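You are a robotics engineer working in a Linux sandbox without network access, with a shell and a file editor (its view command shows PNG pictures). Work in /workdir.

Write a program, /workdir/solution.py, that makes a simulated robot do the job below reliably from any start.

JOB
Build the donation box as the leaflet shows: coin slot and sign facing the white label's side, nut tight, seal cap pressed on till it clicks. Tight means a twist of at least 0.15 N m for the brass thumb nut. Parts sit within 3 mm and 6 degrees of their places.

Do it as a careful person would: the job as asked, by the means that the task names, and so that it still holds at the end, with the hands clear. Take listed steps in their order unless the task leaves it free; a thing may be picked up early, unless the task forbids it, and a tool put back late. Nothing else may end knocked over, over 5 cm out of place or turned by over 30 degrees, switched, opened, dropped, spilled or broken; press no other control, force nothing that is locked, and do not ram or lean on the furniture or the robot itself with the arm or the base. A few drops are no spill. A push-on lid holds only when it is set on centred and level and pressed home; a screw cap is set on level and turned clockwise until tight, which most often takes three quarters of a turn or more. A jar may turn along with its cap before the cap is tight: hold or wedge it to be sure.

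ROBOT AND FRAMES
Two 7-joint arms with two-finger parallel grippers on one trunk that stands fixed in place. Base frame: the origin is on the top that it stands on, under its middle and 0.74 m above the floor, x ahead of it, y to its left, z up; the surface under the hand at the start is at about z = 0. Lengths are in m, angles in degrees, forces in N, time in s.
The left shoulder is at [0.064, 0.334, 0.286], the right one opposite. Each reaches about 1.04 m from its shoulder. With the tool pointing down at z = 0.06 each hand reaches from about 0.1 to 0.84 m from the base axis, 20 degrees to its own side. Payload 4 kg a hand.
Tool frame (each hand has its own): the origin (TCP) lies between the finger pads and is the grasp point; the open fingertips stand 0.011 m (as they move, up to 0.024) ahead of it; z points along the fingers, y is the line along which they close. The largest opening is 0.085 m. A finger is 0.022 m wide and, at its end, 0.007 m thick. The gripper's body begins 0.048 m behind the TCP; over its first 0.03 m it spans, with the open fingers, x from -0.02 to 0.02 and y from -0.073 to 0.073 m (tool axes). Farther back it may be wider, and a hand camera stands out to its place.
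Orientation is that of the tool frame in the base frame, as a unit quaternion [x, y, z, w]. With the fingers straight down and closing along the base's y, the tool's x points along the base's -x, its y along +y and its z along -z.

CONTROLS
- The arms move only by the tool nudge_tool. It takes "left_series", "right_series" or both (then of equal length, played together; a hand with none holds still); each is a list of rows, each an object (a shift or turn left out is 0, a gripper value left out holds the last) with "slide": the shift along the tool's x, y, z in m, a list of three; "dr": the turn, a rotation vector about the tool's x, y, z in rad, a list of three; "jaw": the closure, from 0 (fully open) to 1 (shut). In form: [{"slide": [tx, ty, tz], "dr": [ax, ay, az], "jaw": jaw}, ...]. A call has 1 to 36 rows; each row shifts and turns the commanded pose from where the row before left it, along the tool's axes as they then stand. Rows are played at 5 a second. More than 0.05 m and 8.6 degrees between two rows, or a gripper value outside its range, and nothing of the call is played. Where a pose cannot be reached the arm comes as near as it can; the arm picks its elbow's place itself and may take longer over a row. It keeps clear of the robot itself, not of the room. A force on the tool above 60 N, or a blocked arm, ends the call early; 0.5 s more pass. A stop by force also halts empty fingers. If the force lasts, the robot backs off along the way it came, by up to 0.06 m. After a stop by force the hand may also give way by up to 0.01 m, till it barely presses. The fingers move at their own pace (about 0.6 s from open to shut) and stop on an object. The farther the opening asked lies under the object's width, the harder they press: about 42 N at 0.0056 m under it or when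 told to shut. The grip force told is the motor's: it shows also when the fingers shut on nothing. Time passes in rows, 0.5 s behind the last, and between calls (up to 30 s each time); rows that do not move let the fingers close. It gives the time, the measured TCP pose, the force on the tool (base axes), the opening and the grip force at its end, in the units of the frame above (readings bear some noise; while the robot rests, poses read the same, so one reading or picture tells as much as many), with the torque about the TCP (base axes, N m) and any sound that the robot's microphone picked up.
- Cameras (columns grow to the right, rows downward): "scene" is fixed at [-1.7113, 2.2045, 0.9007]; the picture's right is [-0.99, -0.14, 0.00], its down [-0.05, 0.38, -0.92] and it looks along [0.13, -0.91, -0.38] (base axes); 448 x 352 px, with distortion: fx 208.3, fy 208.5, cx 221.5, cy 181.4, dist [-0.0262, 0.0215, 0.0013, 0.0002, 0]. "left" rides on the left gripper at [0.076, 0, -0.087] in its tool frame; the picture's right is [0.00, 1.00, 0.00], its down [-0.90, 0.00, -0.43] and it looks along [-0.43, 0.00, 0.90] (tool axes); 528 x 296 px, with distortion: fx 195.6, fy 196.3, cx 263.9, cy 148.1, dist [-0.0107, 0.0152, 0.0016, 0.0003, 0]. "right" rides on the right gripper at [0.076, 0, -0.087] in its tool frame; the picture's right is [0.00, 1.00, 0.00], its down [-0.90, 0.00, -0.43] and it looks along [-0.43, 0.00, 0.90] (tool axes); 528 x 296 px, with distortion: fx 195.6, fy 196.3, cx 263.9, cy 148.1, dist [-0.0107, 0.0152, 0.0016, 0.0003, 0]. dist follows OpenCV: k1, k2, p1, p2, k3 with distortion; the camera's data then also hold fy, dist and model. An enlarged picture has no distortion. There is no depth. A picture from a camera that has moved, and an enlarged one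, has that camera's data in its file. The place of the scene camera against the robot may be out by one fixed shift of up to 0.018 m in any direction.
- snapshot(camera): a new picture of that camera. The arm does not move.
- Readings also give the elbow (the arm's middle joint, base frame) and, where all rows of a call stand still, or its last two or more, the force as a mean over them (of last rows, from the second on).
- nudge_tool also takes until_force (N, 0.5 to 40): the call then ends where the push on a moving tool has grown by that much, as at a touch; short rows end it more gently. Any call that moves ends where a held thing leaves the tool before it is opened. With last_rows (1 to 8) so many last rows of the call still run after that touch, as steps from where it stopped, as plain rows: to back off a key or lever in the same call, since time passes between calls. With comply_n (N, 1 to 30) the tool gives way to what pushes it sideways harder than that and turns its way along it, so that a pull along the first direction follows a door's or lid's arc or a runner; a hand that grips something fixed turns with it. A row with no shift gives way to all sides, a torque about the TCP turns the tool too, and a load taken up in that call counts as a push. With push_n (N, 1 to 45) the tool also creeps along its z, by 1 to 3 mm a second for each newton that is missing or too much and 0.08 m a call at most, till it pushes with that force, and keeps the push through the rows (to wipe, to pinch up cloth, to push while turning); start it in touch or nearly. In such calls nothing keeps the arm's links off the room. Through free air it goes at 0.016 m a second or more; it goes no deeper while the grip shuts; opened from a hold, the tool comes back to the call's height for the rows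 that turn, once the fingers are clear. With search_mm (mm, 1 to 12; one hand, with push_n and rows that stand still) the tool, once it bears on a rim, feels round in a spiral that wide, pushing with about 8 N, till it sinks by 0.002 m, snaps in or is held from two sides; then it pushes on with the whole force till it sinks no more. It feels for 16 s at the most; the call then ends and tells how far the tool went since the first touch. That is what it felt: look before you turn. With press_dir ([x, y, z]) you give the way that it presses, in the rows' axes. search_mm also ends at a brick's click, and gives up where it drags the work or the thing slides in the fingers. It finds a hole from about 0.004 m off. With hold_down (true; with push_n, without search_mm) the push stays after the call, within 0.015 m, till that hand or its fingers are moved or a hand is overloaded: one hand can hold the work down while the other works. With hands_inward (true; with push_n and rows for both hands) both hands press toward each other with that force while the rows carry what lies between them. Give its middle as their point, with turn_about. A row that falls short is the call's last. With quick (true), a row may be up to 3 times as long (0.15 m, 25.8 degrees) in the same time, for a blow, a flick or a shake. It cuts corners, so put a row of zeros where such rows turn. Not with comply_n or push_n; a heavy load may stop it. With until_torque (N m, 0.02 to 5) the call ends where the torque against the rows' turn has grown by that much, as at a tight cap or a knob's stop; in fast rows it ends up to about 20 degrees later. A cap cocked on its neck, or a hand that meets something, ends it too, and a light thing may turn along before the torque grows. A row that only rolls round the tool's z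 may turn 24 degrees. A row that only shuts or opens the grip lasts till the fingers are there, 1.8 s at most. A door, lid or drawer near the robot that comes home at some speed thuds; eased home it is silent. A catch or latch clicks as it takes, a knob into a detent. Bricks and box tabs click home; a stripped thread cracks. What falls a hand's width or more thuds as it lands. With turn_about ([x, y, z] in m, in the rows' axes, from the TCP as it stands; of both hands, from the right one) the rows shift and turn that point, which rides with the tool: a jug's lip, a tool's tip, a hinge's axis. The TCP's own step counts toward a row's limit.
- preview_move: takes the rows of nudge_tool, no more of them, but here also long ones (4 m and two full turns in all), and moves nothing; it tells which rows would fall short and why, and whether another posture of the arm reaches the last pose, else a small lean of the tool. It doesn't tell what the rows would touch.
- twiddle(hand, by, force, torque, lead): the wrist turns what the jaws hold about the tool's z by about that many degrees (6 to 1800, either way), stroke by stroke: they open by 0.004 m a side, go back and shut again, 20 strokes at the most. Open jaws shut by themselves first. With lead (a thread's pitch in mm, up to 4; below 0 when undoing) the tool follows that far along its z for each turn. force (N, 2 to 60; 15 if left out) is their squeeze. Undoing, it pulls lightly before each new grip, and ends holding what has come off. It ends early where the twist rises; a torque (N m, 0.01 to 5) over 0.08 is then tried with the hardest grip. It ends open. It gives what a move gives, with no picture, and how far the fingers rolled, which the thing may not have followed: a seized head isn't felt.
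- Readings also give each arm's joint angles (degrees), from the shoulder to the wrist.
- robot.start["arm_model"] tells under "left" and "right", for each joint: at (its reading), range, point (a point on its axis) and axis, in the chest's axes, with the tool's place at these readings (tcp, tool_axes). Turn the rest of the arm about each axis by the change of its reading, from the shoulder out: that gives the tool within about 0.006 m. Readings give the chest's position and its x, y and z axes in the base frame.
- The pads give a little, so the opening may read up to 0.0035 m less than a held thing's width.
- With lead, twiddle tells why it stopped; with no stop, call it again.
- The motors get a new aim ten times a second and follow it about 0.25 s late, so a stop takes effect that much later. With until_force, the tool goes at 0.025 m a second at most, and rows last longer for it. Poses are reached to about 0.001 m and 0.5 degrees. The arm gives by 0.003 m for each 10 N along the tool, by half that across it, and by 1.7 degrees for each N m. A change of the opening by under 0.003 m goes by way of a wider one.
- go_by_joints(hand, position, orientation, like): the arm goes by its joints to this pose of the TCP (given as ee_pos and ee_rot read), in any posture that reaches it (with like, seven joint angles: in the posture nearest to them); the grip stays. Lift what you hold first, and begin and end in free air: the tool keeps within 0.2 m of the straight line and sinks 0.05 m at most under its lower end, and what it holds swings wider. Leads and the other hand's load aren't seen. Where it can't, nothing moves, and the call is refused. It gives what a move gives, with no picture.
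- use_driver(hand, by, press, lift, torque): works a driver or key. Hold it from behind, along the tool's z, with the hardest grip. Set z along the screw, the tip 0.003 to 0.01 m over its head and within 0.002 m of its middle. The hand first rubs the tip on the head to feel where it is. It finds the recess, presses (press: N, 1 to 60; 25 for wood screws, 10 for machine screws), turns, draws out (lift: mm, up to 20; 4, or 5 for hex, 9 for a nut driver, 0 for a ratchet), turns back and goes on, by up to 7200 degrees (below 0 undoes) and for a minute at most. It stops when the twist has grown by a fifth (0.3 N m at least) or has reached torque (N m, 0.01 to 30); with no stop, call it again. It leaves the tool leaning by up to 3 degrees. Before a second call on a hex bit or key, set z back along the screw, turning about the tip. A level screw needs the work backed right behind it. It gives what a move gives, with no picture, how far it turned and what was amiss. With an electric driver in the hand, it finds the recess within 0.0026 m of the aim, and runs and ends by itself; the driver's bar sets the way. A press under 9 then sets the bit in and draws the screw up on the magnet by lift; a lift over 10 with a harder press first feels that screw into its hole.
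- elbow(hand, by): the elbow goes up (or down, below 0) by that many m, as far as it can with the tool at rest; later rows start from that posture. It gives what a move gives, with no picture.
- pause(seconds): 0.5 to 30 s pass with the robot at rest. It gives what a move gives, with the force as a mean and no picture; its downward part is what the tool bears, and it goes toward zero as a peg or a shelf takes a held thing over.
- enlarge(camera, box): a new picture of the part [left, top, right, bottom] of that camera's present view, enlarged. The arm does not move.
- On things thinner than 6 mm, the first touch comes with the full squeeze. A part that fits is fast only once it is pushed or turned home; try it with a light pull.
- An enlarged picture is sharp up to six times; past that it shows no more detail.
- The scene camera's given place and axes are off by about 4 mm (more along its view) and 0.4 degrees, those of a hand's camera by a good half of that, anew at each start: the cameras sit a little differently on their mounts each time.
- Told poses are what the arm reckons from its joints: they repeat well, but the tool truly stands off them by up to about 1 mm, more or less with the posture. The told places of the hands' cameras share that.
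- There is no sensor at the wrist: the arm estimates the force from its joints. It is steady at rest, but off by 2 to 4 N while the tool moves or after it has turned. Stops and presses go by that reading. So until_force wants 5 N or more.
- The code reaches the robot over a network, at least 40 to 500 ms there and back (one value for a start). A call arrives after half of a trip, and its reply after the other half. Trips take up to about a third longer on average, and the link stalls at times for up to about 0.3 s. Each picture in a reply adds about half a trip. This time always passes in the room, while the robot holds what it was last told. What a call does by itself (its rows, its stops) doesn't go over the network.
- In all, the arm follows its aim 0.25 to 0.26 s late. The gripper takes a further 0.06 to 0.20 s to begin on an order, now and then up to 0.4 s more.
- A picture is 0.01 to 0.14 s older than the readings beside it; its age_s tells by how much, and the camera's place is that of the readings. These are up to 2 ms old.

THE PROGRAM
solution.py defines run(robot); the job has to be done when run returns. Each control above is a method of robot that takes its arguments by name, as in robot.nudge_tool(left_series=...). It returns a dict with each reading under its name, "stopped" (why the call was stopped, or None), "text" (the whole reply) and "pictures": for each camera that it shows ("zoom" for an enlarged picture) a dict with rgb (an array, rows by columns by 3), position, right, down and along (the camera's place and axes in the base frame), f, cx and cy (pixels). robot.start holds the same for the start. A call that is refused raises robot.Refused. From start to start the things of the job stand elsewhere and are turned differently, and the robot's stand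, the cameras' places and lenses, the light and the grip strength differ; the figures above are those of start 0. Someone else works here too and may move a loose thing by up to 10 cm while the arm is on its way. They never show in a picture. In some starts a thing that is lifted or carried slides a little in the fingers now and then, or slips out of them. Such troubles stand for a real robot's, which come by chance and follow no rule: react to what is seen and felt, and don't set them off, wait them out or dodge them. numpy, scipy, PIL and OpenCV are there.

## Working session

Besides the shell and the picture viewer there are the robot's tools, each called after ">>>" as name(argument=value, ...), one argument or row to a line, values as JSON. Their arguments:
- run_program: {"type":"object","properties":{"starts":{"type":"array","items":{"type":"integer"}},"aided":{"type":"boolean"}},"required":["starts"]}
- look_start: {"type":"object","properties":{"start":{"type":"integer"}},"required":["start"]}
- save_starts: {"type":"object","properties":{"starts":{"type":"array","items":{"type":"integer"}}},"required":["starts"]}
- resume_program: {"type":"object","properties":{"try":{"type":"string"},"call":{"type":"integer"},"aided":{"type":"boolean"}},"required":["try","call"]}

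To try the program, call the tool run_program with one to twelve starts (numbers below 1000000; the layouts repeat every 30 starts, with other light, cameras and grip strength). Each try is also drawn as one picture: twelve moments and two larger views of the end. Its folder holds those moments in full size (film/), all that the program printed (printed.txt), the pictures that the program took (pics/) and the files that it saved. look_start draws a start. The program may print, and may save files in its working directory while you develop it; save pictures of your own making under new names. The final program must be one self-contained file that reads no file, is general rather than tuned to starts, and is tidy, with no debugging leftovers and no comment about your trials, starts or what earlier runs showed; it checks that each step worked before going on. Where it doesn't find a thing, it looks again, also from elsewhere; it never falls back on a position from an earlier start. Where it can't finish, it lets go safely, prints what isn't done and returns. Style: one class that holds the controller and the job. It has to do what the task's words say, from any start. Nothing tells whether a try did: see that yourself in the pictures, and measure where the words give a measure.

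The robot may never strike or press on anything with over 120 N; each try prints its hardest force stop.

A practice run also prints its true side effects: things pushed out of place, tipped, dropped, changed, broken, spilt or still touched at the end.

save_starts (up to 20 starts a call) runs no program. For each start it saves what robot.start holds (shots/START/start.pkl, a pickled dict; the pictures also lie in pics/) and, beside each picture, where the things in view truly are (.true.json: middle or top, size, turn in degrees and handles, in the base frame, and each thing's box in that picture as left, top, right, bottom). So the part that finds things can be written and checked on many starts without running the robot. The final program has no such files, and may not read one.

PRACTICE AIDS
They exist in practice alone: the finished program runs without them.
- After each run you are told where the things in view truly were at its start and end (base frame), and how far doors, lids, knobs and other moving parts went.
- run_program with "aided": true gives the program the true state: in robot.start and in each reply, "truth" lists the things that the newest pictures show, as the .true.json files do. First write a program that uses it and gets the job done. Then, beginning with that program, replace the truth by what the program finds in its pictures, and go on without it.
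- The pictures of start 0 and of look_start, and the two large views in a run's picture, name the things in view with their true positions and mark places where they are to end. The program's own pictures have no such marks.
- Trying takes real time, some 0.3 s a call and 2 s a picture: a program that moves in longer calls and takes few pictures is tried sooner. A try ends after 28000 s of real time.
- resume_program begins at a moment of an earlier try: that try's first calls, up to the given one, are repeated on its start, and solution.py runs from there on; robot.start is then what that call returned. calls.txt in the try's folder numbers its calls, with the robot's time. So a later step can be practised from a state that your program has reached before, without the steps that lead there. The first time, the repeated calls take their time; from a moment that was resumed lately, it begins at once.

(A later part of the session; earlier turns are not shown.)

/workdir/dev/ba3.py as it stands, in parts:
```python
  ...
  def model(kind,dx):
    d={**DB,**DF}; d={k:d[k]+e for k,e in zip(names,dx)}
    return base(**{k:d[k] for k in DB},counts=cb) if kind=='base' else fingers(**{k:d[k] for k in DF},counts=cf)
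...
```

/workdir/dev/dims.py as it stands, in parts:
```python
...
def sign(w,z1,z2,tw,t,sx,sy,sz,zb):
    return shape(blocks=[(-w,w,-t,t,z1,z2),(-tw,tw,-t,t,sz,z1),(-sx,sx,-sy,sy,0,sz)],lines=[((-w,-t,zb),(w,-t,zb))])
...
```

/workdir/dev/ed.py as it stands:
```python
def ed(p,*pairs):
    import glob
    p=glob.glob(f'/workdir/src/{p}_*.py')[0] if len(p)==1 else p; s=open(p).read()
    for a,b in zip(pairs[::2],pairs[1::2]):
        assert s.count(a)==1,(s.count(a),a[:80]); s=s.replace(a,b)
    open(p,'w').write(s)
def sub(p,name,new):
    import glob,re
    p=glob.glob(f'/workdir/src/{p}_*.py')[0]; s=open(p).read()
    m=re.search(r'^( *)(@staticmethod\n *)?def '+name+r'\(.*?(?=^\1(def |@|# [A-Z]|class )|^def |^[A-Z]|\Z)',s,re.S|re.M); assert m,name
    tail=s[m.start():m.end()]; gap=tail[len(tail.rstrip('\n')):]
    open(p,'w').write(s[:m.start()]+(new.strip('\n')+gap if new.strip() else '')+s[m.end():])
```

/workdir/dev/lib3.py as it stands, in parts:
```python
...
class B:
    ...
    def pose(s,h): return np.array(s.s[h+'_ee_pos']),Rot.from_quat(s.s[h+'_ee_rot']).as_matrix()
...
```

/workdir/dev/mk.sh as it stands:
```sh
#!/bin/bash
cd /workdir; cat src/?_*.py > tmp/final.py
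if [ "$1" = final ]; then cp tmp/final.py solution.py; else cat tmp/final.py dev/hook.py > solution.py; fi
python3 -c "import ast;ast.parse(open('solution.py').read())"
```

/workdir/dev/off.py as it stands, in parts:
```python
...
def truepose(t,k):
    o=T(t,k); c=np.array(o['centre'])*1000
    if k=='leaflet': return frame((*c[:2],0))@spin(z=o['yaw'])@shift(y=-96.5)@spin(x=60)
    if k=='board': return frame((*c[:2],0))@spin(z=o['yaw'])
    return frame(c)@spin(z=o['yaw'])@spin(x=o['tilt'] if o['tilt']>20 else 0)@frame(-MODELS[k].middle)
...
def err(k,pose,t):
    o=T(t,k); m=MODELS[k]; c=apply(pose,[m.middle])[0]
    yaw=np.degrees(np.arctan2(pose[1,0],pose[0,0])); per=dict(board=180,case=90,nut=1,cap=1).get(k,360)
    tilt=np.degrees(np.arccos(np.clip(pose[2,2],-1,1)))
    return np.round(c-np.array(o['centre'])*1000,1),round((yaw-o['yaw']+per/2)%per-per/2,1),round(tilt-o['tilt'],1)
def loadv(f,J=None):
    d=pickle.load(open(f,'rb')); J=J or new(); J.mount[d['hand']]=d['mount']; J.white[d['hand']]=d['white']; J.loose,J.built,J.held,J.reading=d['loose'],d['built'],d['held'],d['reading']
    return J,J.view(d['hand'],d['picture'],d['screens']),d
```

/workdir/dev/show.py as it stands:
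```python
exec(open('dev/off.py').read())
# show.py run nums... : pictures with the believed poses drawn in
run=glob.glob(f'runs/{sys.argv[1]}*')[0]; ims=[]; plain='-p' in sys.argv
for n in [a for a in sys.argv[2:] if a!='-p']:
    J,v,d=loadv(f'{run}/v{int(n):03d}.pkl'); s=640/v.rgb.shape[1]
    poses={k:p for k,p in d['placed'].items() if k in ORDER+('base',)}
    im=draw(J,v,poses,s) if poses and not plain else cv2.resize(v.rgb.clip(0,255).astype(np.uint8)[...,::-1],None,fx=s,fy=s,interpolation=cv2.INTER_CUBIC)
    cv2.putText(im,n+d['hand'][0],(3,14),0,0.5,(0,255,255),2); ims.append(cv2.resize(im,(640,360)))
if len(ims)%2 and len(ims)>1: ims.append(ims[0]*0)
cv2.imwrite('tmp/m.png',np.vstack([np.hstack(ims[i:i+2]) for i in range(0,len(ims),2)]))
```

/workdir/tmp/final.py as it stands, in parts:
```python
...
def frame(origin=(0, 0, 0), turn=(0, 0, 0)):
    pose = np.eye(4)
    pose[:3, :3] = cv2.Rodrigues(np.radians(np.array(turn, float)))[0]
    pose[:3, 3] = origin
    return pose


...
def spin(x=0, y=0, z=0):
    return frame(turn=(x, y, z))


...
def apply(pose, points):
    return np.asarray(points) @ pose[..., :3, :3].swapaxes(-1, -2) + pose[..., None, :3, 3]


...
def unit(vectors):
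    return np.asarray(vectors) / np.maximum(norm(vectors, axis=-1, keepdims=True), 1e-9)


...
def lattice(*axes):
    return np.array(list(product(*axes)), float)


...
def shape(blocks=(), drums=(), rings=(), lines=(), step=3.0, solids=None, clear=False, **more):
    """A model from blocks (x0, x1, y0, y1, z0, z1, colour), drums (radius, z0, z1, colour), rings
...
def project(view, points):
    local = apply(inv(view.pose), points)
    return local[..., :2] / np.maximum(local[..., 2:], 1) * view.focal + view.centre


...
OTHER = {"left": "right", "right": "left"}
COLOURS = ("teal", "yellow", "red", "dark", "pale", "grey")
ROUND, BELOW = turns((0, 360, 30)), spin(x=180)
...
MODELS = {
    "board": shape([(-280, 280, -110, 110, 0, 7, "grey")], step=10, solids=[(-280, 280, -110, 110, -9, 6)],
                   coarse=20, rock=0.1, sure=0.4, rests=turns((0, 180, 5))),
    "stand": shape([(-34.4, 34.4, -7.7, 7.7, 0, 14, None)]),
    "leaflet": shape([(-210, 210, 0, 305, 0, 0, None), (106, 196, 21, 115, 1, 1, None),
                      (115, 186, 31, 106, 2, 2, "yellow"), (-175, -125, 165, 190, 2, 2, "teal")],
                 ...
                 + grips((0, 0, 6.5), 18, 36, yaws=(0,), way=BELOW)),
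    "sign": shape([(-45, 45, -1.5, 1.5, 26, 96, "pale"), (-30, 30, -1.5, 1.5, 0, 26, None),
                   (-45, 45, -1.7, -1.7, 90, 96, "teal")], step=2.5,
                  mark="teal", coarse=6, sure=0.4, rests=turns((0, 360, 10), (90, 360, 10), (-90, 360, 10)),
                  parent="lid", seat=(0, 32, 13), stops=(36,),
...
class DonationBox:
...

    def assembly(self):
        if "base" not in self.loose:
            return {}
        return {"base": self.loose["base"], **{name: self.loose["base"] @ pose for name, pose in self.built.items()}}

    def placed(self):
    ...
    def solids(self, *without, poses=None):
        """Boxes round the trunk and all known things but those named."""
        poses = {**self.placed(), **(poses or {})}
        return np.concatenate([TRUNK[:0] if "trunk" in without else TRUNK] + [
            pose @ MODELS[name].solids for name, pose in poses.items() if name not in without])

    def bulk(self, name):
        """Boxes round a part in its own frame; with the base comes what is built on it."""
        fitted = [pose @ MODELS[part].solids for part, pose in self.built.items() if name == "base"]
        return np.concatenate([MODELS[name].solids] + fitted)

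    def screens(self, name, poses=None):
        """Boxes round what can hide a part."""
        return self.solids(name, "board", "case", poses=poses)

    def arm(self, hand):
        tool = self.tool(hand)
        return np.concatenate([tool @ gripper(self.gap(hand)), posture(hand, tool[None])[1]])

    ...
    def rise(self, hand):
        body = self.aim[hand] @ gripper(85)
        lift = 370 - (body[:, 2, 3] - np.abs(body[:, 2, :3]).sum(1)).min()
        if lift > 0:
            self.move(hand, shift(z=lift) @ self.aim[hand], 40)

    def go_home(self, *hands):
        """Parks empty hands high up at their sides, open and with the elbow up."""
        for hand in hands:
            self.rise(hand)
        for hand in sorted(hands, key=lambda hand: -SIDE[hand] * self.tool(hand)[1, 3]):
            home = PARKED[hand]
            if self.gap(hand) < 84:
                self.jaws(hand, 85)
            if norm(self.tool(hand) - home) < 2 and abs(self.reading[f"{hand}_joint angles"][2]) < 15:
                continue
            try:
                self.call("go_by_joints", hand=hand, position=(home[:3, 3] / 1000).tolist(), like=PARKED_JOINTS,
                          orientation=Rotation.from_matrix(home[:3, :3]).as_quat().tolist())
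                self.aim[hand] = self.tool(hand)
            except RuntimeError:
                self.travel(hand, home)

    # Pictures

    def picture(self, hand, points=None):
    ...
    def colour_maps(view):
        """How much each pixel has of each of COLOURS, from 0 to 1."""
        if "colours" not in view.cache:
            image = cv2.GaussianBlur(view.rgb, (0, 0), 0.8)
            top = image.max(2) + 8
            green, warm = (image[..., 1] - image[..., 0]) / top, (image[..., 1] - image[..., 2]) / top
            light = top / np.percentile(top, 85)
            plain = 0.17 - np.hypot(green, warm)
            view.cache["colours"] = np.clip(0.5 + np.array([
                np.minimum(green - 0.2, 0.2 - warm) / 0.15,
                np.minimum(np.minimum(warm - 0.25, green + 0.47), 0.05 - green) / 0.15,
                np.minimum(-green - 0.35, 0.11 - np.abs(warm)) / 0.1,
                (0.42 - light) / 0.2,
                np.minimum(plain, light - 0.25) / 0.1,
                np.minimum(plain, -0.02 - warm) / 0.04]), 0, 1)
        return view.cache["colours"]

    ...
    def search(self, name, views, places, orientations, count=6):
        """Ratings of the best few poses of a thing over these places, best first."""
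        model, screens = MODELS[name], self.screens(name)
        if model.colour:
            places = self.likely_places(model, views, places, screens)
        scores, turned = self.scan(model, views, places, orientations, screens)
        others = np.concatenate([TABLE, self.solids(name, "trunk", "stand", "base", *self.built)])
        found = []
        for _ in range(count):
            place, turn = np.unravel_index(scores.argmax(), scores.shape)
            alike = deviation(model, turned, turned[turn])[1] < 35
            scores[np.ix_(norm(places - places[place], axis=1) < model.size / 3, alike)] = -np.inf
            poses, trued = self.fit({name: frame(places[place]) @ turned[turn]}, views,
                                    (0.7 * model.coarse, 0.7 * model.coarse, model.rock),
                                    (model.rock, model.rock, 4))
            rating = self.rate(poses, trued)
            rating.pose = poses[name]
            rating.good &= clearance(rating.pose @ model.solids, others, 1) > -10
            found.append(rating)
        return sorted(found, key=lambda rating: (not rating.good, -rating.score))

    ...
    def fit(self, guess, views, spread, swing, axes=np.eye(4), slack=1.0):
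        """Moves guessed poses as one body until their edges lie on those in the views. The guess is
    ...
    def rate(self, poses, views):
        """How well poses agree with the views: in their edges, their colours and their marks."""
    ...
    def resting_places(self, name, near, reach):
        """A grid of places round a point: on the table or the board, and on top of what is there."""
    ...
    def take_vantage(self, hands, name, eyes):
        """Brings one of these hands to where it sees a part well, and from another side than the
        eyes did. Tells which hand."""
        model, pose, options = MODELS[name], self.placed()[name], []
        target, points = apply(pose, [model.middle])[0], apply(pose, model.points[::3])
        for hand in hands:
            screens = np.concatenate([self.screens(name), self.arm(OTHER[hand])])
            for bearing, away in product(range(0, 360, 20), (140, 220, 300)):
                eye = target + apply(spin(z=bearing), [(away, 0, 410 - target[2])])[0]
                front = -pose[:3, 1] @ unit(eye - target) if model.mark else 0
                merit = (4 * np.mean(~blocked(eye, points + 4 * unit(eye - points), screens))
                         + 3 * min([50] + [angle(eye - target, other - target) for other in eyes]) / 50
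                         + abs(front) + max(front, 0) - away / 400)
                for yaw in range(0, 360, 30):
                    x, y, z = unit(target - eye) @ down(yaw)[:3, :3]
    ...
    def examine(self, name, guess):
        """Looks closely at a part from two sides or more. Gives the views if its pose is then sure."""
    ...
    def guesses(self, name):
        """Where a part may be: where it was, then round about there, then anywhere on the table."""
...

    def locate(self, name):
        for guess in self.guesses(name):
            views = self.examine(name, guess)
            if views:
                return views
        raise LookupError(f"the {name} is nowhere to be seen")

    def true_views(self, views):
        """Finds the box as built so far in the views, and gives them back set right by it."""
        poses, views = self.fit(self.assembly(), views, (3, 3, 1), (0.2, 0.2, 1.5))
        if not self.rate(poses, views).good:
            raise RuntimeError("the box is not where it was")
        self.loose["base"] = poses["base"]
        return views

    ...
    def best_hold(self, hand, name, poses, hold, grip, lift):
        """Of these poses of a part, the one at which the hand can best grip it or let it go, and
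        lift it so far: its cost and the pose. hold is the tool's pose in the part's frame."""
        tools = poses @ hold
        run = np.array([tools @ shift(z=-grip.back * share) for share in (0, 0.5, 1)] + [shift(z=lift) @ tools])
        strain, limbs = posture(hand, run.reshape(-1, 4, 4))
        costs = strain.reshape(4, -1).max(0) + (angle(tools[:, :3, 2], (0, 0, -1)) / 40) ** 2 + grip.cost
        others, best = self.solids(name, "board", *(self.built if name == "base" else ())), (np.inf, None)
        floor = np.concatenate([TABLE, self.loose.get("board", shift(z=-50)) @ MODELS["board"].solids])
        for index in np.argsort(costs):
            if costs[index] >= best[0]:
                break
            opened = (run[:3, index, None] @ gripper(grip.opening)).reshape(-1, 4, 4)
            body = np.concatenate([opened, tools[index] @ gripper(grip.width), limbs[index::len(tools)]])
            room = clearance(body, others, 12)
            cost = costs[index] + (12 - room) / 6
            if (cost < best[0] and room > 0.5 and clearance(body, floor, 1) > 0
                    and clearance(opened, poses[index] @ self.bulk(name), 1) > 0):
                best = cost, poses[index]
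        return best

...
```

View /workdir/tmp/m.png

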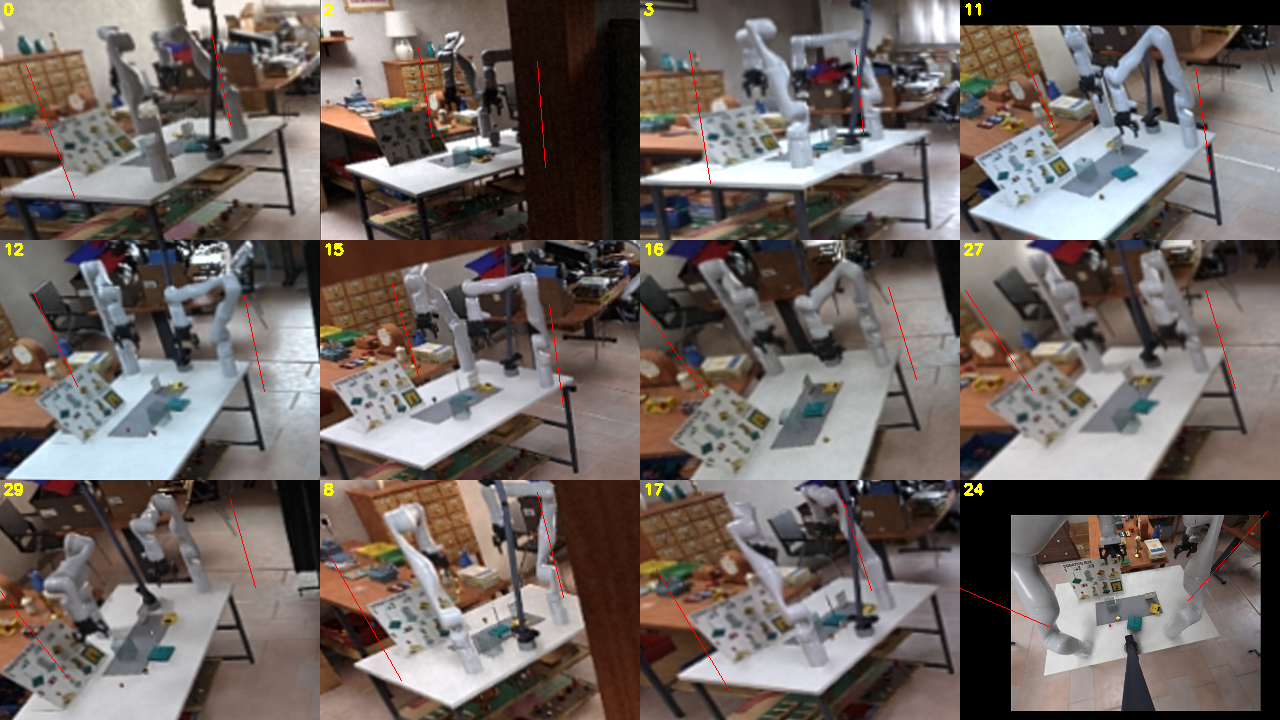

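```bash
cd /workdir; python3 dev/show.py 026_start22 115 116 120 124 -p
```

```text
(no output)
```

View /workdir/tmp/m.png

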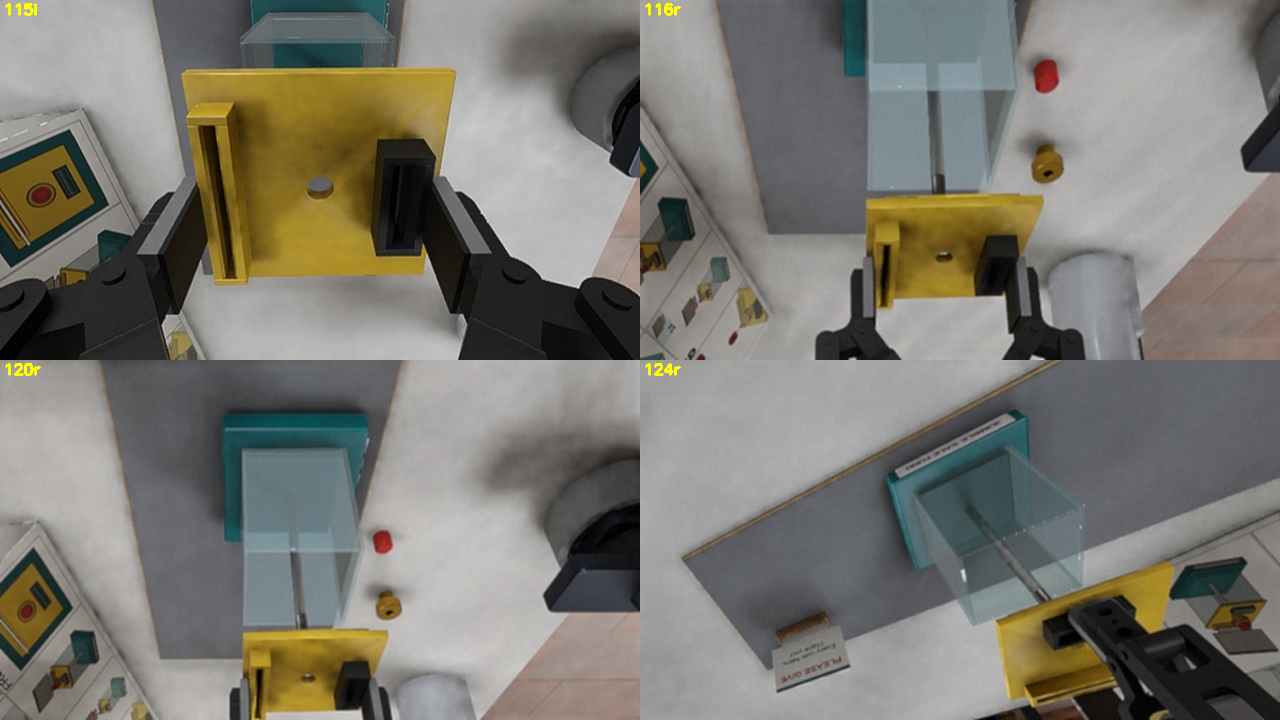

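```bash
cd /workdir; cat > tmp/q4.py <<'E'
exec(open('dev/off.py').read())
# rectified views of both faces of the sign
ims=[]
for f in sorted(glob.glob('runs/026*/v*.pkl')+glob.glob('runs/025*/v*.pkl')):
    J,v,d=loadv(f)
    try: P=truepose(d['truth'],'sign')
    except: continue
    c=apply(P,[(0,0,55)])[0]; px=project(v,apply(P,MODELS['sign'].corners))
    if px.min()<0 or (px>v.rgb.shape[1::-1]).any(): continue
    fr=-P[:3,1]@unit(v.pose[:3,3]-c); res=v.focal[0]/norm(v.pose[:3,3]-c)*abs(fr)
    g=lattice(np.arange(105,-5,-.4),np.arange(-55,55,.4)*np.sign(fr)); pts=np.c_[g[:,1],np.full(len(g),-1.5*np.sign(fr)),g[:,0]]
    m=project(v,apply(P,pts)).reshape(275,275,2).astype(np.float32)
    ims.append((res,fr,f,cv2.remap(v.rgb,m,None,cv2.INTER_CUBIC).clip(0,255).astype(np.uint8)[...,::-1]))
ims.sort(key=lambda a:-a[0]); a=[i for i in ims if i[1]>0][:4]; b=[i for i in ims if i[1]<0][:4]
print([(round(i[0],2),round(i[1],2),i[2]) for i in a+b])
cv2.imwrite('tmp/m.png',np.vstack([np.hstack([i[3] for i in r]) for r in (a,b)]))
E
python3 tmp/q4.py
```

```text
[(np.float64(0.5), np.float64(0.61), 'runs/026_start18/v048.pkl'), (np.float64(0.48), np.float64(0.71), 'runs/026_start22/v124.pkl'), (np.float64(0.43), np.float64(0.49), 'runs/026_start18/v234.pkl'), (np.float64(0.43), np.float64(0.48), 'runs/025_start21/v153.pkl'), (np.float64(0.19), np.float64(-0.46), 'runs/026_start18/v226.pkl'), (np.float64(0.19), np.float64(-0.46), 'runs/026_start18/v040.pkl'), (np.float64(0.18), np.float64(-0.44), 'runs/026_start22/v166.pkl'), (np.float64(0.18), np.float64(-0.44), 'runs/026_start22/v040.pkl')]
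```

View /workdir/tmp/m.png

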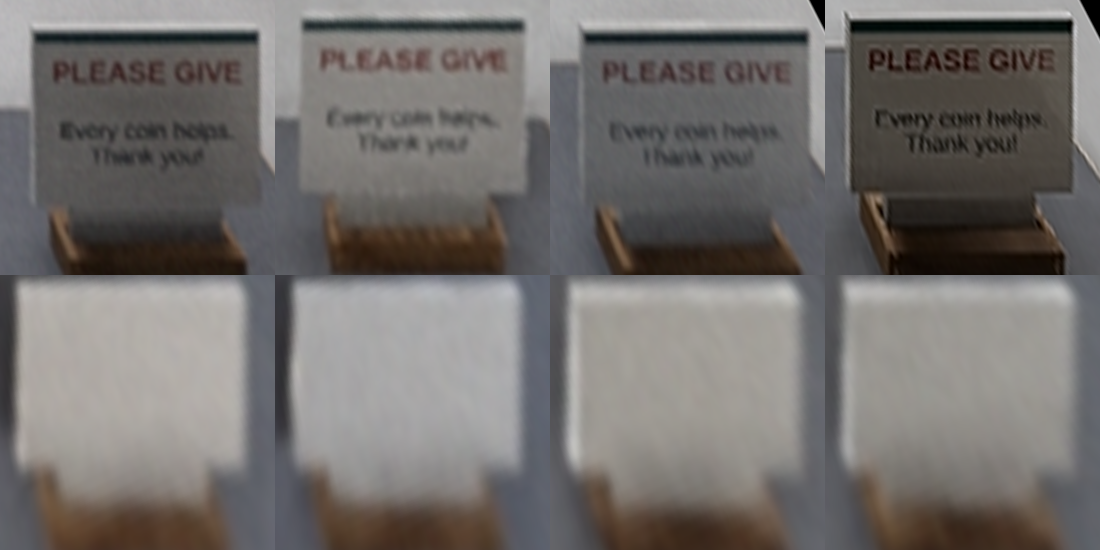

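```bash
cd /workdir; python3 - <<'E'
exec(open('dev/ed.py').read())
ed('b','"pale", "grey")','"pale", "grey", "ink")',
'''    "sign": shape([(-45, 45, -1.5, 1.5, 26, 96, "pale"), (-30, 30, -1.5, 1.5, 0, 26, None),
                   (-45, 45, -1.7, -1.7, 90, 96, "teal")], step=2.5,
                  mark="teal",''','''    "sign": shape([(-45, 45, -1.5, 1.5, 26, 96, "pale"), (-30, 30, -1.5, 1.5, 0, 26, None),
                   (-45, 45, -1.7, -1.7, 91, 96, "ink"), (-38, 38, -1.7, -1.7, 73, 81, "ink")], step=2.5,
                  mark="ink",''')
ed('d','''            plain = 0.17 - np.hypot(green, warm)
''','''            plain = 0.17 - np.hypot(green, warm)
            paper = cv2.morphologyEx(image[..., 1], cv2.MORPH_CLOSE, np.ones((11, 11), np.uint8)) + 8
            ink = cv2.blur(1 - (image[..., 1] + 8) / paper, (3, 3))
''','''np.minimum(plain, -0.02 - warm) / 0.04]), 0, 1)''','''np.minimum(plain, -0.02 - warm) / 0.04,
                (ink - 0.07) / 0.08]), 0, 1)''')
ed('c','return self.solids(name, "board", "case", poses=poses)','return self.solids(name, "board", poses=poses)')
E
cat > tmp/q4.py <<'E'
exec(open('dev/off.py').read())
out=[]
for f in sorted(glob.glob('runs/026*/v*.pkl')+glob.glob('runs/025*/v*.pkl'))[::2]:
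    J,v,d=loadv(f)
    try: P=truepose(d['truth'],'sign')
    except: continue
    c=apply(P,[(0,0,55)])[0]; px=project(v,apply(P,MODELS['sign'].corners))
    if px.min()<0 or (px>v.rgb.shape[1::-1]).any(): continue
    fr=-P[:3,1]@unit(v.pose[:3,3]-c); res=v.focal[0]/norm(v.pose[:3,3]-c)
    if abs(fr)<0.25: continue
    J.loose.pop('sign',0)
    Q=P if fr>0 else P@spin(z=180)
    p,t=J.fit({'sign':Q},[v],(2,2,.5),1); r=J.rate(p,t)
    out.append((fr>0,round(res,2),round(fr,2),round(r.marks,2),round(r.edges,2),round(r.colours,2),round(r.shown,1)))
for o in sorted(out): print(*o,end=' | ')
E
python3 tmp/q4.py
```

```text
False 0.28 -0.3 -0.37 0.46 0.78 0.9 | False 0.3 -0.3 -0.36 0.48 0.79 0.8 | False 0.32 -0.32 -0.19 0.53 0.83 0.9 | False 0.37 -0.29 -0.38 0.56 0.77 0.9 | False 0.39 -0.42 -0.42 0.59 0.77 0.9 | False 0.4 -0.44 -0.43 0.53 0.77 0.9 | False 0.4 -0.44 -0.43 0.55 0.77 0.9 | False 0.4 -0.43 -0.42 0.59 0.77 1.0 | False 0.4 -0.42 -0.42 0.6 0.77 0.9 | False 0.41 -0.46 -0.42 0.5 0.77 1.0 | True 0.46 0.34 0.14 0.66 0.91 1.0 | True 0.52 0.47 0.39 0.66 0.97 0.8 | True 0.67 0.71 0.44 0.7 0.97 0.9 | True 0.7 0.46 0.42 0.66 0.98 0.9 | True 0.81 0.61 0.44 0.61 0.97 0.9 | True 0.87 0.49 0.41 0.77 0.86 0.9 | 
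```

```bash
cd /workdir; python3 - <<'E'
exec(open('dev/ed.py').read())
ed('c','''    def assembly(self):
        if "base" not in self.loose:
            return {}
        return {"base": self.loose["base"], **{name: self.loose["base"] @ pose for name, pose in self.built.items()}}
''','''    def group(self, name, pose):
        """The poses of a thing and, if it is the base, of what is built on it."""
        return {name: pose, **{part: pose @ self.built[part] for part in self.built if name == "base"}}

    def assembly(self):
        return self.group("base", self.loose["base"]) if "base" in self.loose else {}
''','''        """Boxes round a part in its own frame; with the base comes what is built on it."""
        fitted = [pose @ MODELS[part].solids for part, pose in self.built.items() if name == "base"]
        return np.concatenate([MODELS[name].solids] + fitted)
''','''        """Boxes round a part's group, in the part's frame."""
        return np.concatenate([pose @ MODELS[part].solids for part, pose in self.group(name, np.eye(4)).items()])
''')
ed('d','''        model, screens = MODELS[name], self.screens(name)
        if model.colour:
''','''        model, members = MODELS[name], self.group(name, np.eye(4))
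        screens = self.solids("board", *members)
        if model.colour and len(members) == 1:
''','''self.fit({name: frame(places[place]) @ turned[turn]}, views,''','''self.fit(self.group(name, frame(places[place]) @ turned[turn]), views,''')
ed('f','''self.solids(name, "board", *(self.built if name == "base" else ()))''','''self.solids("board", *self.group(name, hold))''',
'''        except RuntimeError:
            self.locate("base")
''','''        except RuntimeError:
            if self.held:
                self.rise(self.held.hand)
            self.locate("base")
''')
sub('e','locate','''
    def locate(self, name):
        """Finds a part, and gives the views that show it. If that fails, all counts as it stood."""
        known = dict(self.loose)
        try:
            for guess in self.guesses(name):
                views = self.examine(name, guess)
                if views:
                    known = self.loose
                    return views
        finally:
            self.loose = known
        raise LookupError(f"the {name} is nowhere to be seen")
''')
ed('e','''screens = np.concatenate([self.screens(name), self.arm(OTHER[hand])])''','''screens = np.concatenate([self.solids("board", *self.group(name, pose)), self.arm(OTHER[hand])])''')
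E
cat > tmp/q5.py <<'E'
exec(open('dev/off.py').read())
for run,ns in (('026_start22',(115,116)),('026_start22',(120,124))):
    vs=[]
    for n in ns: J,v,d=loadv(f'runs/{run}/v{n:03d}.pkl'); vs.append(v)
    p,t=J.fit(J.assembly(), vs, (3, 3, 1), (0.2, 0.2, 1.5)); print(J.rate(p,t),err('base',p['base'],d['truth']))
    t0=time.time()
    for r in J.search('base',vs,J.resting_places('base',np.array([330,0,0]),200),MODELS['base'].rests)[:3]: print('  ',r.edges,r.colours,r.marks,r.good,err('base',r.pose,d['truth']))
    print(time.time()-t0)
E
python3 tmp/q5.py; dev/mk.sh
```

```text
namespace(edges=np.float64(0.5444068594685547), colours=np.float64(0.9559695983422115), marks=np.float64(0.0), shown=0.7130981884699357, good=True, score=np.float64(1.0223916586396604)) (array([-1.3,  2.8, -0.9]), np.float64(-0.3), np.float64(0.4))
   0.5638760851346484 0.9688946321168991 0.0 True (array([ 1.2,  2. , -1.3]), np.float64(-89.7), np.float64(0.4))
   0.5469379736003807 0.9737903082225077 0.0 True (array([-0.9,  2.6, -0.7]), np.float64(-0.2), np.float64(0.6))
   0.5225141459823949 0.9719102127530406 0.0 True (array([-0.8, -0. , -0.6]), np.float64(89.7), np.float64(0.6))
3.2720580101013184
namespace(edges=np.float64(0.5664692887948867), colours=np.float64(0.9194161932371008), marks=np.float64(0.41921748363052913), shown=1.385267106024433, good=True, score=np.float64(1.1519426305025957)) (array([-0. , -0. , -0.8]), np.float64(-0.2), np.float64(0.4))
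   0.5636693059330319 0.9248883182944445 0.41885984311577323 True (array([ 0.3,  0. , -0.1]), np.float64(-0.3), np.float64(0.6))
   0.5713741669653284 0.7996330268093067 0.0 True (array([ 2.4,  0.8, -0.6]), np.float64(-89.7), np.float64(0.3))
   0.571188111000239 0.7956396524822571 0.0 True (array([ 2.6, -1.6, -1. ]), np.float64(-179.7), np.float64(0.5))
3.6814467906951904
```

>>> run_program(
  starts=[18,22,13],
  aided=true,
)

```text
start 18: the program ran to its end; ended at 807 s after 338 calls; force stops 0; side effects: none; picture: runs/027_start18/film.png
truly, at the start (base frame, m): donation box base middle [0.3, -0.09, 0.096], turned -90.0 degrees; clear coin case middle [0.355, 0.042, 0.062], turned -84.0 degrees; coin slot lid middle [0.201, -0.267, 0.017], turned -3.0 degrees; appeal sign middle [0.385, -0.29, 0.055], turned -90.0 degrees; donation box leaflet middle [0.619, 0.132, 0.133], turned -89.0 degrees; grey work board middle [0.335, -0.09, 0.011], turned -90.0 degrees
truly, at the end (base frame, m): donation box base middle [0.3, -0.09, 0.096], turned -90.0 degrees; clear coin case middle [0.3, -0.09, 0.086], turned 90.0 degrees; coin slot lid middle [0.299, -0.091, 0.147], turned -90.0 degrees; appeal sign middle [0.385, -0.29, 0.055], turned -90.0 degrees; brass thumb nut middle [0.246, 0.169, 0.02], turned -148.0 degrees; red seal cap middle [0.171, 0.162, 0.009], turned 14.0 degrees
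Trying again: the case is not where it was.
Trying again: no camera can get a view of the case.
Trying again: no camera can get a view of the case.
Trying again: the lid does not sit on its seat.
Trying again: there is no way to grip the lid.
Stopping: the base is nowhere to be seen.
Not done: the base is not set up; the lid is not fitted; the nut is not fitted; the nut is not tight; the cap is not fitted; the sign is not fitted.

start 22: the program did not end by itself; ended at 641 s after 337 calls; force stops 0; side effects: none; picture: runs/027_start22/film.png
truly, at the start (base frame, m): donation box base middle [0.3, -0.04, 0.096], turned -90.0 degrees; clear coin case middle [0.355, 0.092, 0.062], turned -84.0 degrees; coin slot lid middle [0.203, -0.213, 0.018], turned -100.0 degrees; appeal sign middle [0.385, -0.24, 0.055], turned -90.0 degrees; donation box leaflet middle [0.592, 0.237, 0.133], turned -80.0 degrees; grey work board middle [0.335, -0.04, 0.011], turned -90.0 degrees; sponge middle [0.81, -0.1, 0.076]; battery middle [0.888, -0.05, 0.085], turned -137.0 degrees; battery middle [0.888, -0.09, 0.085], turned -113.0 degrees
truly, at the end (base frame, m): donation box base middle [0.3, -0.04, 0.096], turned -90.0 degrees; clear coin case middle [0.3, -0.04, 0.086], turned -90.0 degrees; coin slot lid middle [0.3, -0.041, 0.147], turned -90.0 degrees; appeal sign middle [0.385, -0.24, 0.055], turned -90.0 degrees; brass thumb nut middle [0.174, 0.122, 0.013], turned -147.0 degrees; red seal cap middle [0.199, 0.036, 0.009], turned 26.0 degrees; grey work board middle [0.335, -0.04, 0.011], turned -90.0 degrees; donation box leaflet middle [0.592, 0.237, 0.133], turned -80.0 degrees
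Trying again: the case does not sit on its seat.
Trying again: the lid has left the fingers.
Trying again: the lid has left the fingers.
Trying again: the lid has left the fingers.
Trying again: the lid does not sit on its seat.

start 13: the program did not end by itself; ended at 3172 s after 474 calls; force stops 0; side effects: none; picture: runs/027_start13/film.png
truly, at the start (base frame, m): donation box base middle [0.3, 0.06, 0.096], turned -90.0 degrees; clear coin case middle [0.355, 0.192, 0.062], turned -84.0 degrees; coin slot lid middle [0.304, -0.196, 0.02], turned -142.0 degrees; appeal sign middle [0.385, -0.14, 0.055], turned -90.0 degrees; red seal cap middle [0.486, 0.186, 0.009], turned 114.0 degrees; donation box leaflet middle [0.626, 0.246, 0.133], turned -92.0 degrees; grey work board middle [0.335, 0.06, 0.011], turned -90.0 degrees
truly, at the end (base frame, m): donation box base middle [0.3, 0.062, 0.096], turned -98.0 degrees; clear coin case middle [0.3, 0.062, 0.086], turned -98.0 degrees; coin slot lid middle [0.3, 0.062, 0.147], turned -98.0 degrees; appeal sign middle [0.332, 0.055, 0.201], turned -98.0 degrees; brass thumb nut middle [0.3, 0.062, 0.16], turned 117.0 degrees; red seal cap middle [0.3, 0.062, 0.184], turned 58.0 degrees; grey work board middle [0.336, 0.061, 0.011], turned -90.0 degrees; donation box leaflet middle [0.626, 0.246, 0.133], turned -92.0 degrees
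Trying again: the nut is not tight.
Trying again: the nut is not tight.
Trying again: the nut is not tight.
Trying again: the nut is not tight.
Trying again: the nut is not tight.
Trying again: the nut is not tight.
Trying again: the sign does not sit on its seat.
```

```bash
cd /workdir; cat > dev/lg.sh <<'E'
#!/bin/bash
# lg.sh run from-pattern [lines] : short log
f=$(ls -d /workdir/runs/$1*|head -1)/log.txt
sed -n "/$2/,\$p" $f | grep -v "go_by\|vantage\| jaw \|> examine\|> locate" | awk '!/\. nudge/ || /stopped|heard|search_mm/' | sed 's/ j \[[^]]*\]//; s/(.*hand): the force on the tool changed.*/force/; s/^ *[0-9.]* //; s/\.0\([],]\)/\1/g; s/, /,/g; s/  */ /g' | cut -c1-${W:-170} | head -${3:-60}
E
chmod +x dev/lg.sh; tail -3 runs/027_start22/log.txt runs/027_start13/log.txt | cut -c1-200; tail -n 3 runs/027_start22/calls.txt | cut -c1-200; cat runs/027_start22/printed.txt | tail -3; dev/lg.sh 027_start22 "> insert" 100
```

```text
335 639.2 s nudge_tool
336 640.3 s nudge_tool
337 640.5 s enlarge
Trying again: the lid has left the fingers.
Trying again: the lid has left the fingers.
Trying again: the lid does not sit on its seat.
#83 > insert
#87 > line_up 180
#89 rate base e0.75 c0.99 m0.00 s0.7 =1.25 at[300,-41,96] t0.2 ERR[-0.1,-0.9,-0.3] y0.3 t0.2
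#89 rate case e0.56 c0.70 m0.00 s1.7 =0.91 at[299,-38,266] t0.3 ERR[-0.3,-1.5,-1.4] y-0.0 t-0.7
#89 in hand [0.6,-0.2,-1] [0,-0.3,0]
#91 height 23.7
#91 > line_up 24
#93 rate base e0.70 c0.99 m0.00 s0.6 =1.20 at[300,-42,95] t0.1 ERR[0.1,-1.6,-1.1] y-0.3 t0.1
#93 rate case e0.57 c0.70 m0.00 s1.2 =0.92 at[302,-40,108] t0.5 ERR[-0.1,-1.2,-0.5] y0.6 t-0.5
#93 in hand [0.5,-1.1,-0.7] [-0.2,-0.1,0.2]
#97 . nudge r 3 {'until_force': 8} [338.5,-53.9,138.8] F [0,0,2] stopped in row 3 force
#97 height 1.4
#97 > release
#101 > accept case
#101 rate base e0.69 c0.99 m0.00 s0.8 =1.18 at[299,-40,93] t0.1 ERR[-1.3,-0.4,-2.7] y-0.0 t0.1
#101 rate case e0.58 c0.70 m0.00 s1.2 =0.93 at[300,-41,85] t0.3 ERR[0.1,-1.4,-1.2] y0.5 t0.3
#101 rate case e0.58 c0.70 m0.00 s1.2 =0.93 at[300,-41,85] t0.2 ERR[0.2,-1.3,-1.1] y0.6 t0.2
#101 !! add the case does not sit on its seat
#101 > regain 1
#113 rate base e0.71 c0.88 m0.38 s1.2 =1.26 at[300,-42,95] t0.1 ERR[0.2,-1.5,-1.5] y-0.0 t0.1
#115 > add case
#121 search case 2 30 e0.54 c0.70 m0.00 s1.9 =0.89 at[300,-41,86] t0.3 ERR[0.4,-1.2,-0.3] y0.7 t0.3 | 0.74(88) 0.74(88) 0.68(88) 0.67(90) 0.60(90) 2s
#121 > accept case
#121 rate base e0.75 c0.99 m0.00 s1.3 =1.24 at[301,-42,95] t0.2 ERR[0.5,-2.3,-0.6] y0.0 t0.2
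#121 rate case e0.54 c0.70 m0.00 s1.8 =0.89 at[301,-42,86] t0.3 ERR[0.6,-2.3,-0.4] y0.7 t0.3
#121 rate case e0.54 c0.70 m0.00 s1.8 =0.89 at[301,-42,86] t0.3 ERR[0.6,-2.2,-0.2] y0.7 t0.3
#123 > add lid
#130 search lid 2 72 e0.73 c0.98 m0.47 s2.0 =1.36 at[203,-214,18] t6.2 ERR[0.1,-1.3,0.2] y-0.3 t0.2 | 0.98(179) 0.97(180) 0.96(179) 0.95(179) 0.68(90) 2s
#130 > pick lid
#135 approach left True lean 6.0 grip [0,2,30] [0,-0,-1]
#135 > close_in left lid
#136 rate lid e0.66 c0.98 m0.43 s1.0 =1.28 at[203,-211,19] t6.2 ERR[0.1,1.8,0.6] y-0.3 t0.2
#142 > insert
#144 . nudge l 21 [229.2,-167.7,148] F [-0,-2,-0] stopped in row 7 (left hand): the held thing left the tool; the commanded pose is now the measured one
#145 !! insert the lid has left the fingers
#145 > regain 1
#151 preview right hand would fall short: row 4,5,6,7,8,9,10,11,12,13,14,15,16 (row 4: the arm would meet the robot's body; short by 0.009 m and 13.0 degrees; another pos
#152 preview right hand would fall short: row 5,6,7,8,9,10,11,12,13,14,15,16,17 (row 5: the arm would meet the robot's body; short by 0.01 m and 17.0 degrees; another pos
#153 preview right hand would fall short: row 4,5,6,7,8,9,10,11,12,13,14,15,16,17 (row 4: the arm would meet the robot's body; short by 0.002 m and 4.0 degrees; another p
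#154 preview right hand would fall short: row 5,6,7,8,9,10,11,12,13,14,15,16,17 (row 5: the arm would meet the robot's body; short by 0.009 m and 14.0 degrees; another po
#155 preview right hand would fall short: row 4,5,6,7,8,9,10,11,12,13,14,15,16 (row 4: the arm would meet the robot's body; short by 0.01 m and 12.0 degrees; another post
#156 preview right hand would fall short: row 4,5,6,7,8,9,10,11,12,13,14,15,16 (row 4: the arm would meet the robot's body; short by 0.005 m and 10.0 degrees; another pos
#157 preview right hand would fall short: row 4,5,6,7,8,9,10,11,12,13,14,15,16 (row 4: the arm would meet the robot's body; short by 0.01 m and 13.0 degrees; another post
#158 preview right hand would fall short: row 7,8,9,10,11,12,13,14,15,16,17,18,19,20,21,22,23,24,25,26,27,28,29,30,31,32,33 (row 7: the arm would meet the robot's body; s
#159 preview right hand would fall short: row 7,8,9,10,11,12,13,14,15,16,17,18,19,20,21,22,23,24,25,26,27,28,29,30,31,32,33 (row 7: the arm would meet the robot's body; s
#160 preview right hand would fall short: row 4,5,6,7,8,9,10,11,12,13,14,15,16 (row 4: the arm would meet the robot's body; short by 0.004 m and 6.0 degrees; another post
#161 preview right hand would fall short: row 4,5,6,7,8,9,10,11,12,13,14,15,16 (row 4: the arm would meet the robot's body; short by 0.003 m and 3.0 degrees; another post
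#162 preview right hand would fall short: row 4,5,6,7,8,9,10,11,12,13,14,15,16 (row 4: the arm would meet the robot's body; short by 0.008 m and 10.0 degrees; another pos
#165 rate base+case e0.64 c0.93 m0.38 s1.5 =1.22 at[300,-40,96] t0.1 ERR[0,-0.5,-0.4] y-0.1 t0.1
#169 > add lid
#179 search lid 3 72 e0.71 c0.99 m0.47 s3.0 =1.35 at[204,-211,16] t5.3 ERR[1.2,-1.5,-1.6] y0.1 t-0.7 | 1.02(180) 1.01(180) 1.01(180) 1.01(180) 0.77(180) 4s
#185 search lid 2 72 e0.70 c0.99 m0.47 s2.0 =1.33 at[204,-211,17] t6.2 ERR[0.8,-1.3,-1.2] y-0.1 t0.2 | 0.94(179) 0.93(176) 0.93(180) 0.93(174) 0.65(90) 2s
#185 > pick lid
#190 approach left True lean 6.0 grip [0,2,30] [0,-0,-1]
#190 > close_in left lid
#191 rate lid e0.64 c0.98 m0.43 s1.0 =1.26 at[204,-208,17] t6.2 ERR[1,1.6,-0.7] y-0.2 t0.2
#197 > insert
#199 . nudge l 22 [204,-209.4,56.4] F [0,-0,1] stopped in row 2 (left hand): the held thing left the tool; the commanded pose is now the measured one
#200 !! insert the lid has left the fingers
#200 > regain 2
#206 preview right hand would fall short: row 4,5,6,7,8,9,10,11,12,13,14,15,16 (row 4: the arm would meet the robot's body; short by 0.009 m and 14.0 degrees; another pos
#207 preview right hand would fall short: row 4,5,6,7,8,9,10,11,12,13,14,15,16,17 (row 4: the arm would meet the robot's body; short by 0.002 m and 3.0 degrees; another p
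#208 preview right hand would fall short: row 4,5,6,7,8,9,10,11,12,13,14,15,16,17 (row 4: the arm would meet the robot's body; short by 0.003 m and 4.0 degrees; another p
#209 preview right hand would fall short: row 5,6,7,8,9,10,11,12,13,14,15,16,17 (row 5: the arm would meet the robot's body; short by 0.01 m and 14.0 degrees; another pos
#210 preview right hand would fall short: row 4,5,6,7,8,9,10,11,12,13,14,15,16 (row 4: the arm would meet the robot's body; short by 0.01 m and 13.0 degrees; another post
#211 preview right hand would fall short: row 4,5,6,7,8,9,10,11,12,13,14,15,16 (row 4: the arm would meet the robot's body; short by 0.006 m and 11.0 degrees; another pos
#212 preview right hand would fall short: row 4,5,6,7,8,9,10,11,12,13,14,15,16 (row 4: the arm would meet the robot's body; short by 0.011 m and 13.0 degrees; another pos
#213 preview right hand would fall short: row 7,8,9,10,11,12,13,14,15,16,17,18,19,20,21,22,23,24,25,26,27,28,29,30,31,32,33 (row 7: the arm would meet the robot's body; s
#214 preview right hand would fall short: row 7,8,9,10,11,12,13,14,15,16,17,18,19,20,21,22,23,24,25,26,27,28,29,30,31,32,33 (row 7: the arm would meet the robot's body; s
#215 preview right hand would fall short: row 4,5,6,7,8,9,10,11,12,13,14,15,16 (row 4: the arm would meet the robot's body; short by 0.004 m and 6.0 degrees; another post
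#216 preview right hand would fall short: row 4,5,6,7,8,9,10,11,12,13,14,15,16 (row 4: the arm would meet the robot's body; short by 0.008 m and 10.0 degrees; another pos
#217 preview right hand would fall short: row 4,5,6,7,8,9,10,11,12,13,14,15,16 (row 4: the arm would meet the robot's body; short by 0.003 m and 4.0 degrees; another post
#220 rate base+case e0.64 c0.93 m0.38 s1.5 =1.22 at[300,-40,96] t0.0 ERR[0,-0.4,-0.3] y-0.1 t0.0
#224 > add lid
#233 search lid 3 72 e0.74 c0.99 m0.48 s3.0 =1.38 at[205,-211,16] t4.9 ERR[1,-1.1,-1.7] y0.3 t-1.1 | 1.04(180) 1.04(180) 1.04(180) 1.03(180) 0.82(180) 3s
#239 search lid 2 72 e0.73 c0.99 m0.47 s2.0 =1.36 at[204,-211,18] t6.0 ERR[0.1,-1.1,-0.4] y0.2 t0.0 | 0.94(176) 0.94(180) 0.94(176) 0.94(175) 0.68(90) 2s
#239 > pick lid
#244 approach left True lean 6.0 grip [0,2,30] [0,-0,-1]
#244 > close_in left lid
#245 rate lid e0.65 c0.98 m0.43 s1.0 =1.27 at[204,-208,18] t6.0 ERR[0.5,1.7,-0.3] y0.2 t0.0
#249 > insert
#251 . nudge l 22 [251.4,-128.5,201] F [3,2,4] stopped in row 11 (left hand): the held thing left the tool; the commanded pose is now the measured one
#252 !! insert the lid has left the fingers
#252 > regain 3
#258 preview right hand would fall short: row 4,5,6,7,8,9,10,11,12,13,14,15,16 (row 4: the arm would meet the robot's body; short by 0.008 m and 12.0 degrees; another pos
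#259 preview right hand would fall short: row 4,5,6,7,8,9,10,11,12,13,14,15,16,17 (row 4: the arm would meet the robot's body; short by 0.002 m and 3.0 degrees; another p
#260 preview right hand would fall short: row 4,5,6,7,8,9,10,11,12,13,14,15,16,17 (row 4: the arm would meet the robot's body; short by 0.004 m and 6.0 degrees; another p
#261 preview right hand would fall short: row 5,6,7,8,9,10,11,12,13,14,15,16,17 (row 5: the arm would meet the robot's body; short by 0.01 m and 15.0 degrees; another pos
#262 preview right hand would fall short: row 4,5,6,7,8,9,10,11,12,13,14,15,16 (row 4: the arm would meet the robot's body; short by 0.01 m and 13.0 degrees; another post
#263 preview right hand would fall short: row 4,5,6,7,8,9,10,11,12,13,14,15,16 (row 4: the arm would meet the robot's body; short by 0.006 m and 11.0 degrees; another pos
#264 preview right hand would fall short: row 4,5,6,7,8,9,10,11,12,13,14,15,16 (row 4: the arm would meet the robot's body; short by 0.011 m and 13.0 degrees; another pos
#265 preview right hand would fall short: row 7,8,9,10,11,12,13,14,15,16,17,18,19,20,21,22,23,24,25,26,27,28,29,30,31,32,33 (row 7: the arm would meet the robot's body; s
#266 preview right hand would fall short: row 7,8,9,10,11,12,13,14,15,16,17,18,19,20,21,22,23,24,25,26,27,28,29,30,31,32,33 (row 7: the arm would meet the robot's body; s
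#267 preview right hand would fall short: row 4,5,6,7,8,9,10,11,12,13,14,15,16 (row 4: the arm would meet the robot's body; short by 0.004 m and 6.0 degrees; another post
#268 preview right hand would fall short: row 4,5,6,7,8,9,10,11,12,13,14,15,16 (row 4: the arm would meet the robot's body; short by 0.009 m and 10.0 degrees; another pos
#269 preview right hand would fall short: row 5,6,7,8,9,10,11,12,13,14,15,16 (row 5: the arm would meet the robot's body; short by 0.014 m and 17.0 degrees; another postu
#272 rate base+case e0.64 c0.93 m0.38 s1.5 =1.22 at[300,-40,96] t0.0 ERR[-0.1,-0.1,-0.2] y-0.1 t0.0
#276 > add lid
#286 search lid 3 72 e0.72 c1.00 m0.48 s3.0 =1.36 at[218,-188,18] t7.0 ERR[1,-0.9,-1.2] y0.6 t-1.0 | 1.02(180) 1.02(180) 1.01(180) 1.01(180) 0.81(180) 2s
#292 search lid 2 72 e0.70 c0.99 m0.47 s2.0 =1.33 at[217,-188,18] t7.7 ERR[-0.4,-0.9,-1.2] y0.3 t-0.3 | 0.93(175) 0.92(176) 0.91(180) 0.91(176) 0.67(90) 2stail: option used in invalid context -- 3
```

```bash
cd /workdir; sed -i 's/grep -v "go_by/grep -v "preview\\|go_by/' dev/lg.sh; grep -A12 "#136 " runs/027_start22/log.txt | cut -c1-150 | head -9;  dev/lg.sh 027_start22 "#292 *> pick" 40 | tail -24; dmesg 2>/dev/null | tail -3; cat /sys/fs/cgroup/memory.events 2>/dev/null
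```

```text
 287.6 #136    rate lid e0.66 c0.98 m0.43 s1.0 =1.28 at[203.0, -211.0, 19.0] t6.2 ERR[0.1, 1.8, 0.6] y-0.3 t0.2
 288.7 #137    . nudge l 1  [197.3, -208.4, 85.5] F [0.0, -2.0, 2.0] j [53, 54, -49, 82, 50, 63, -13]
 289.8 #138    . nudge l 1  [196.9, -210.8, 85.7] F [0.0, -1.0, -1.0] j [53, 55, -49, 81, 50, 64, -13]
 290.6 #139    . nudge l 1  [197.9, -210.0, 85.9] F [0.0, -1.0, -2.0] j [53, 54, -48, 82, 50, 64, -13]
 293.3 #140    . nudge l 5 {'until_force': 8} [203.1, -210.9, 35.5] F [2.0, 1.0, 3.0] j [54, 59, -46, 83, 54, 59, -15]
 295.0 #141    . jaw l 74.5
 296.3 #142   . nudge l 3  [202.9, -211.8, 55.6] F [-1.0, -2.0, -0.0] j [53, 57, -47, 82, 52, 61, -14]
 296.3 #142  > insert
 298.5 #144   . nudge l 21  [229.2, -167.7, 148.0] F [-0.0, -2.0, -0.0] j [44, 47, -53, 85, 45, 67, -9] stopped in row 7 (left hand): the held thing l
#292 > pick lid
#297 approach left True lean 8.0 grip [0,2,30] [0,-0,-1]
#297 > close_in left lid
#298 rate lid e0.65 c0.94 m0.43 s1.0 =1.25 at[217,-186,19] t7.7 ERR[0.3,1.3,0.2] y0.4 t-0.3
#303 > insert
#307 > line_up 76
#309 rate base+case e0.62 c0.65 m0.00 s0.7 =0.95 at[300,-40,96] t0.2 ERR[-0.3,0.3,-0.3] y-0.1 t0.2
#309 rate lid e0.65 c0.99 m0.45 s1.8 =1.28 at[300,-41,221] t0.6 ERR[-0.2,1.4,-1.2] y-0.2 t-0.4
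#309 in hand [0.3,0.1,-0.2] [0.7,0.3,-0.2]
#313 . nudge l 9 {'until_force': 8} [301.1,-39.3,164.1] F [1,2,1] stopped in row 9 force
#313 height 1.4
#313 > release
#317 > accept lid
#317 rate base+case e0.71 c0.98 m0.00 s0.4 =0.92 at[300,-40,96] t0.4 ERR[-0,0.2,-0.4] y-0.2 t0.4
#317 rate lid e0.67 c0.97 m0.46 s2.0 =1.29 at[300,-41,147] t0.6 ERR[0,-0.2,0.4] y0.1 t0.6
#317 rate lid e0.67 c0.99 m0.46 s2.0 =1.31 at[300,-41,148] t0.6 ERR[0.1,-0.3,0.6] y0.0 t0.6
#317 !! add the lid does not sit on its seat
#317 > regain 4
#327 rate base+case e0.65 c0.95 m0.38 s1.0 =1.23 at[300,-41,96] t0.4 ERR[0.4,-1,0.1] y-0.1 t0.4
#329 > add lid
#337 search lid 2 72 e0.50 c0.69 m0.00 s0.8 =0.84 at[266,-27,57] t11.2 ERR[-33.6,13.6,-90.3] y0.4 t11.2 | 0.79(174) 0.79(170) 0.76(177) 0.76(168) 0.74(175) 1s
```

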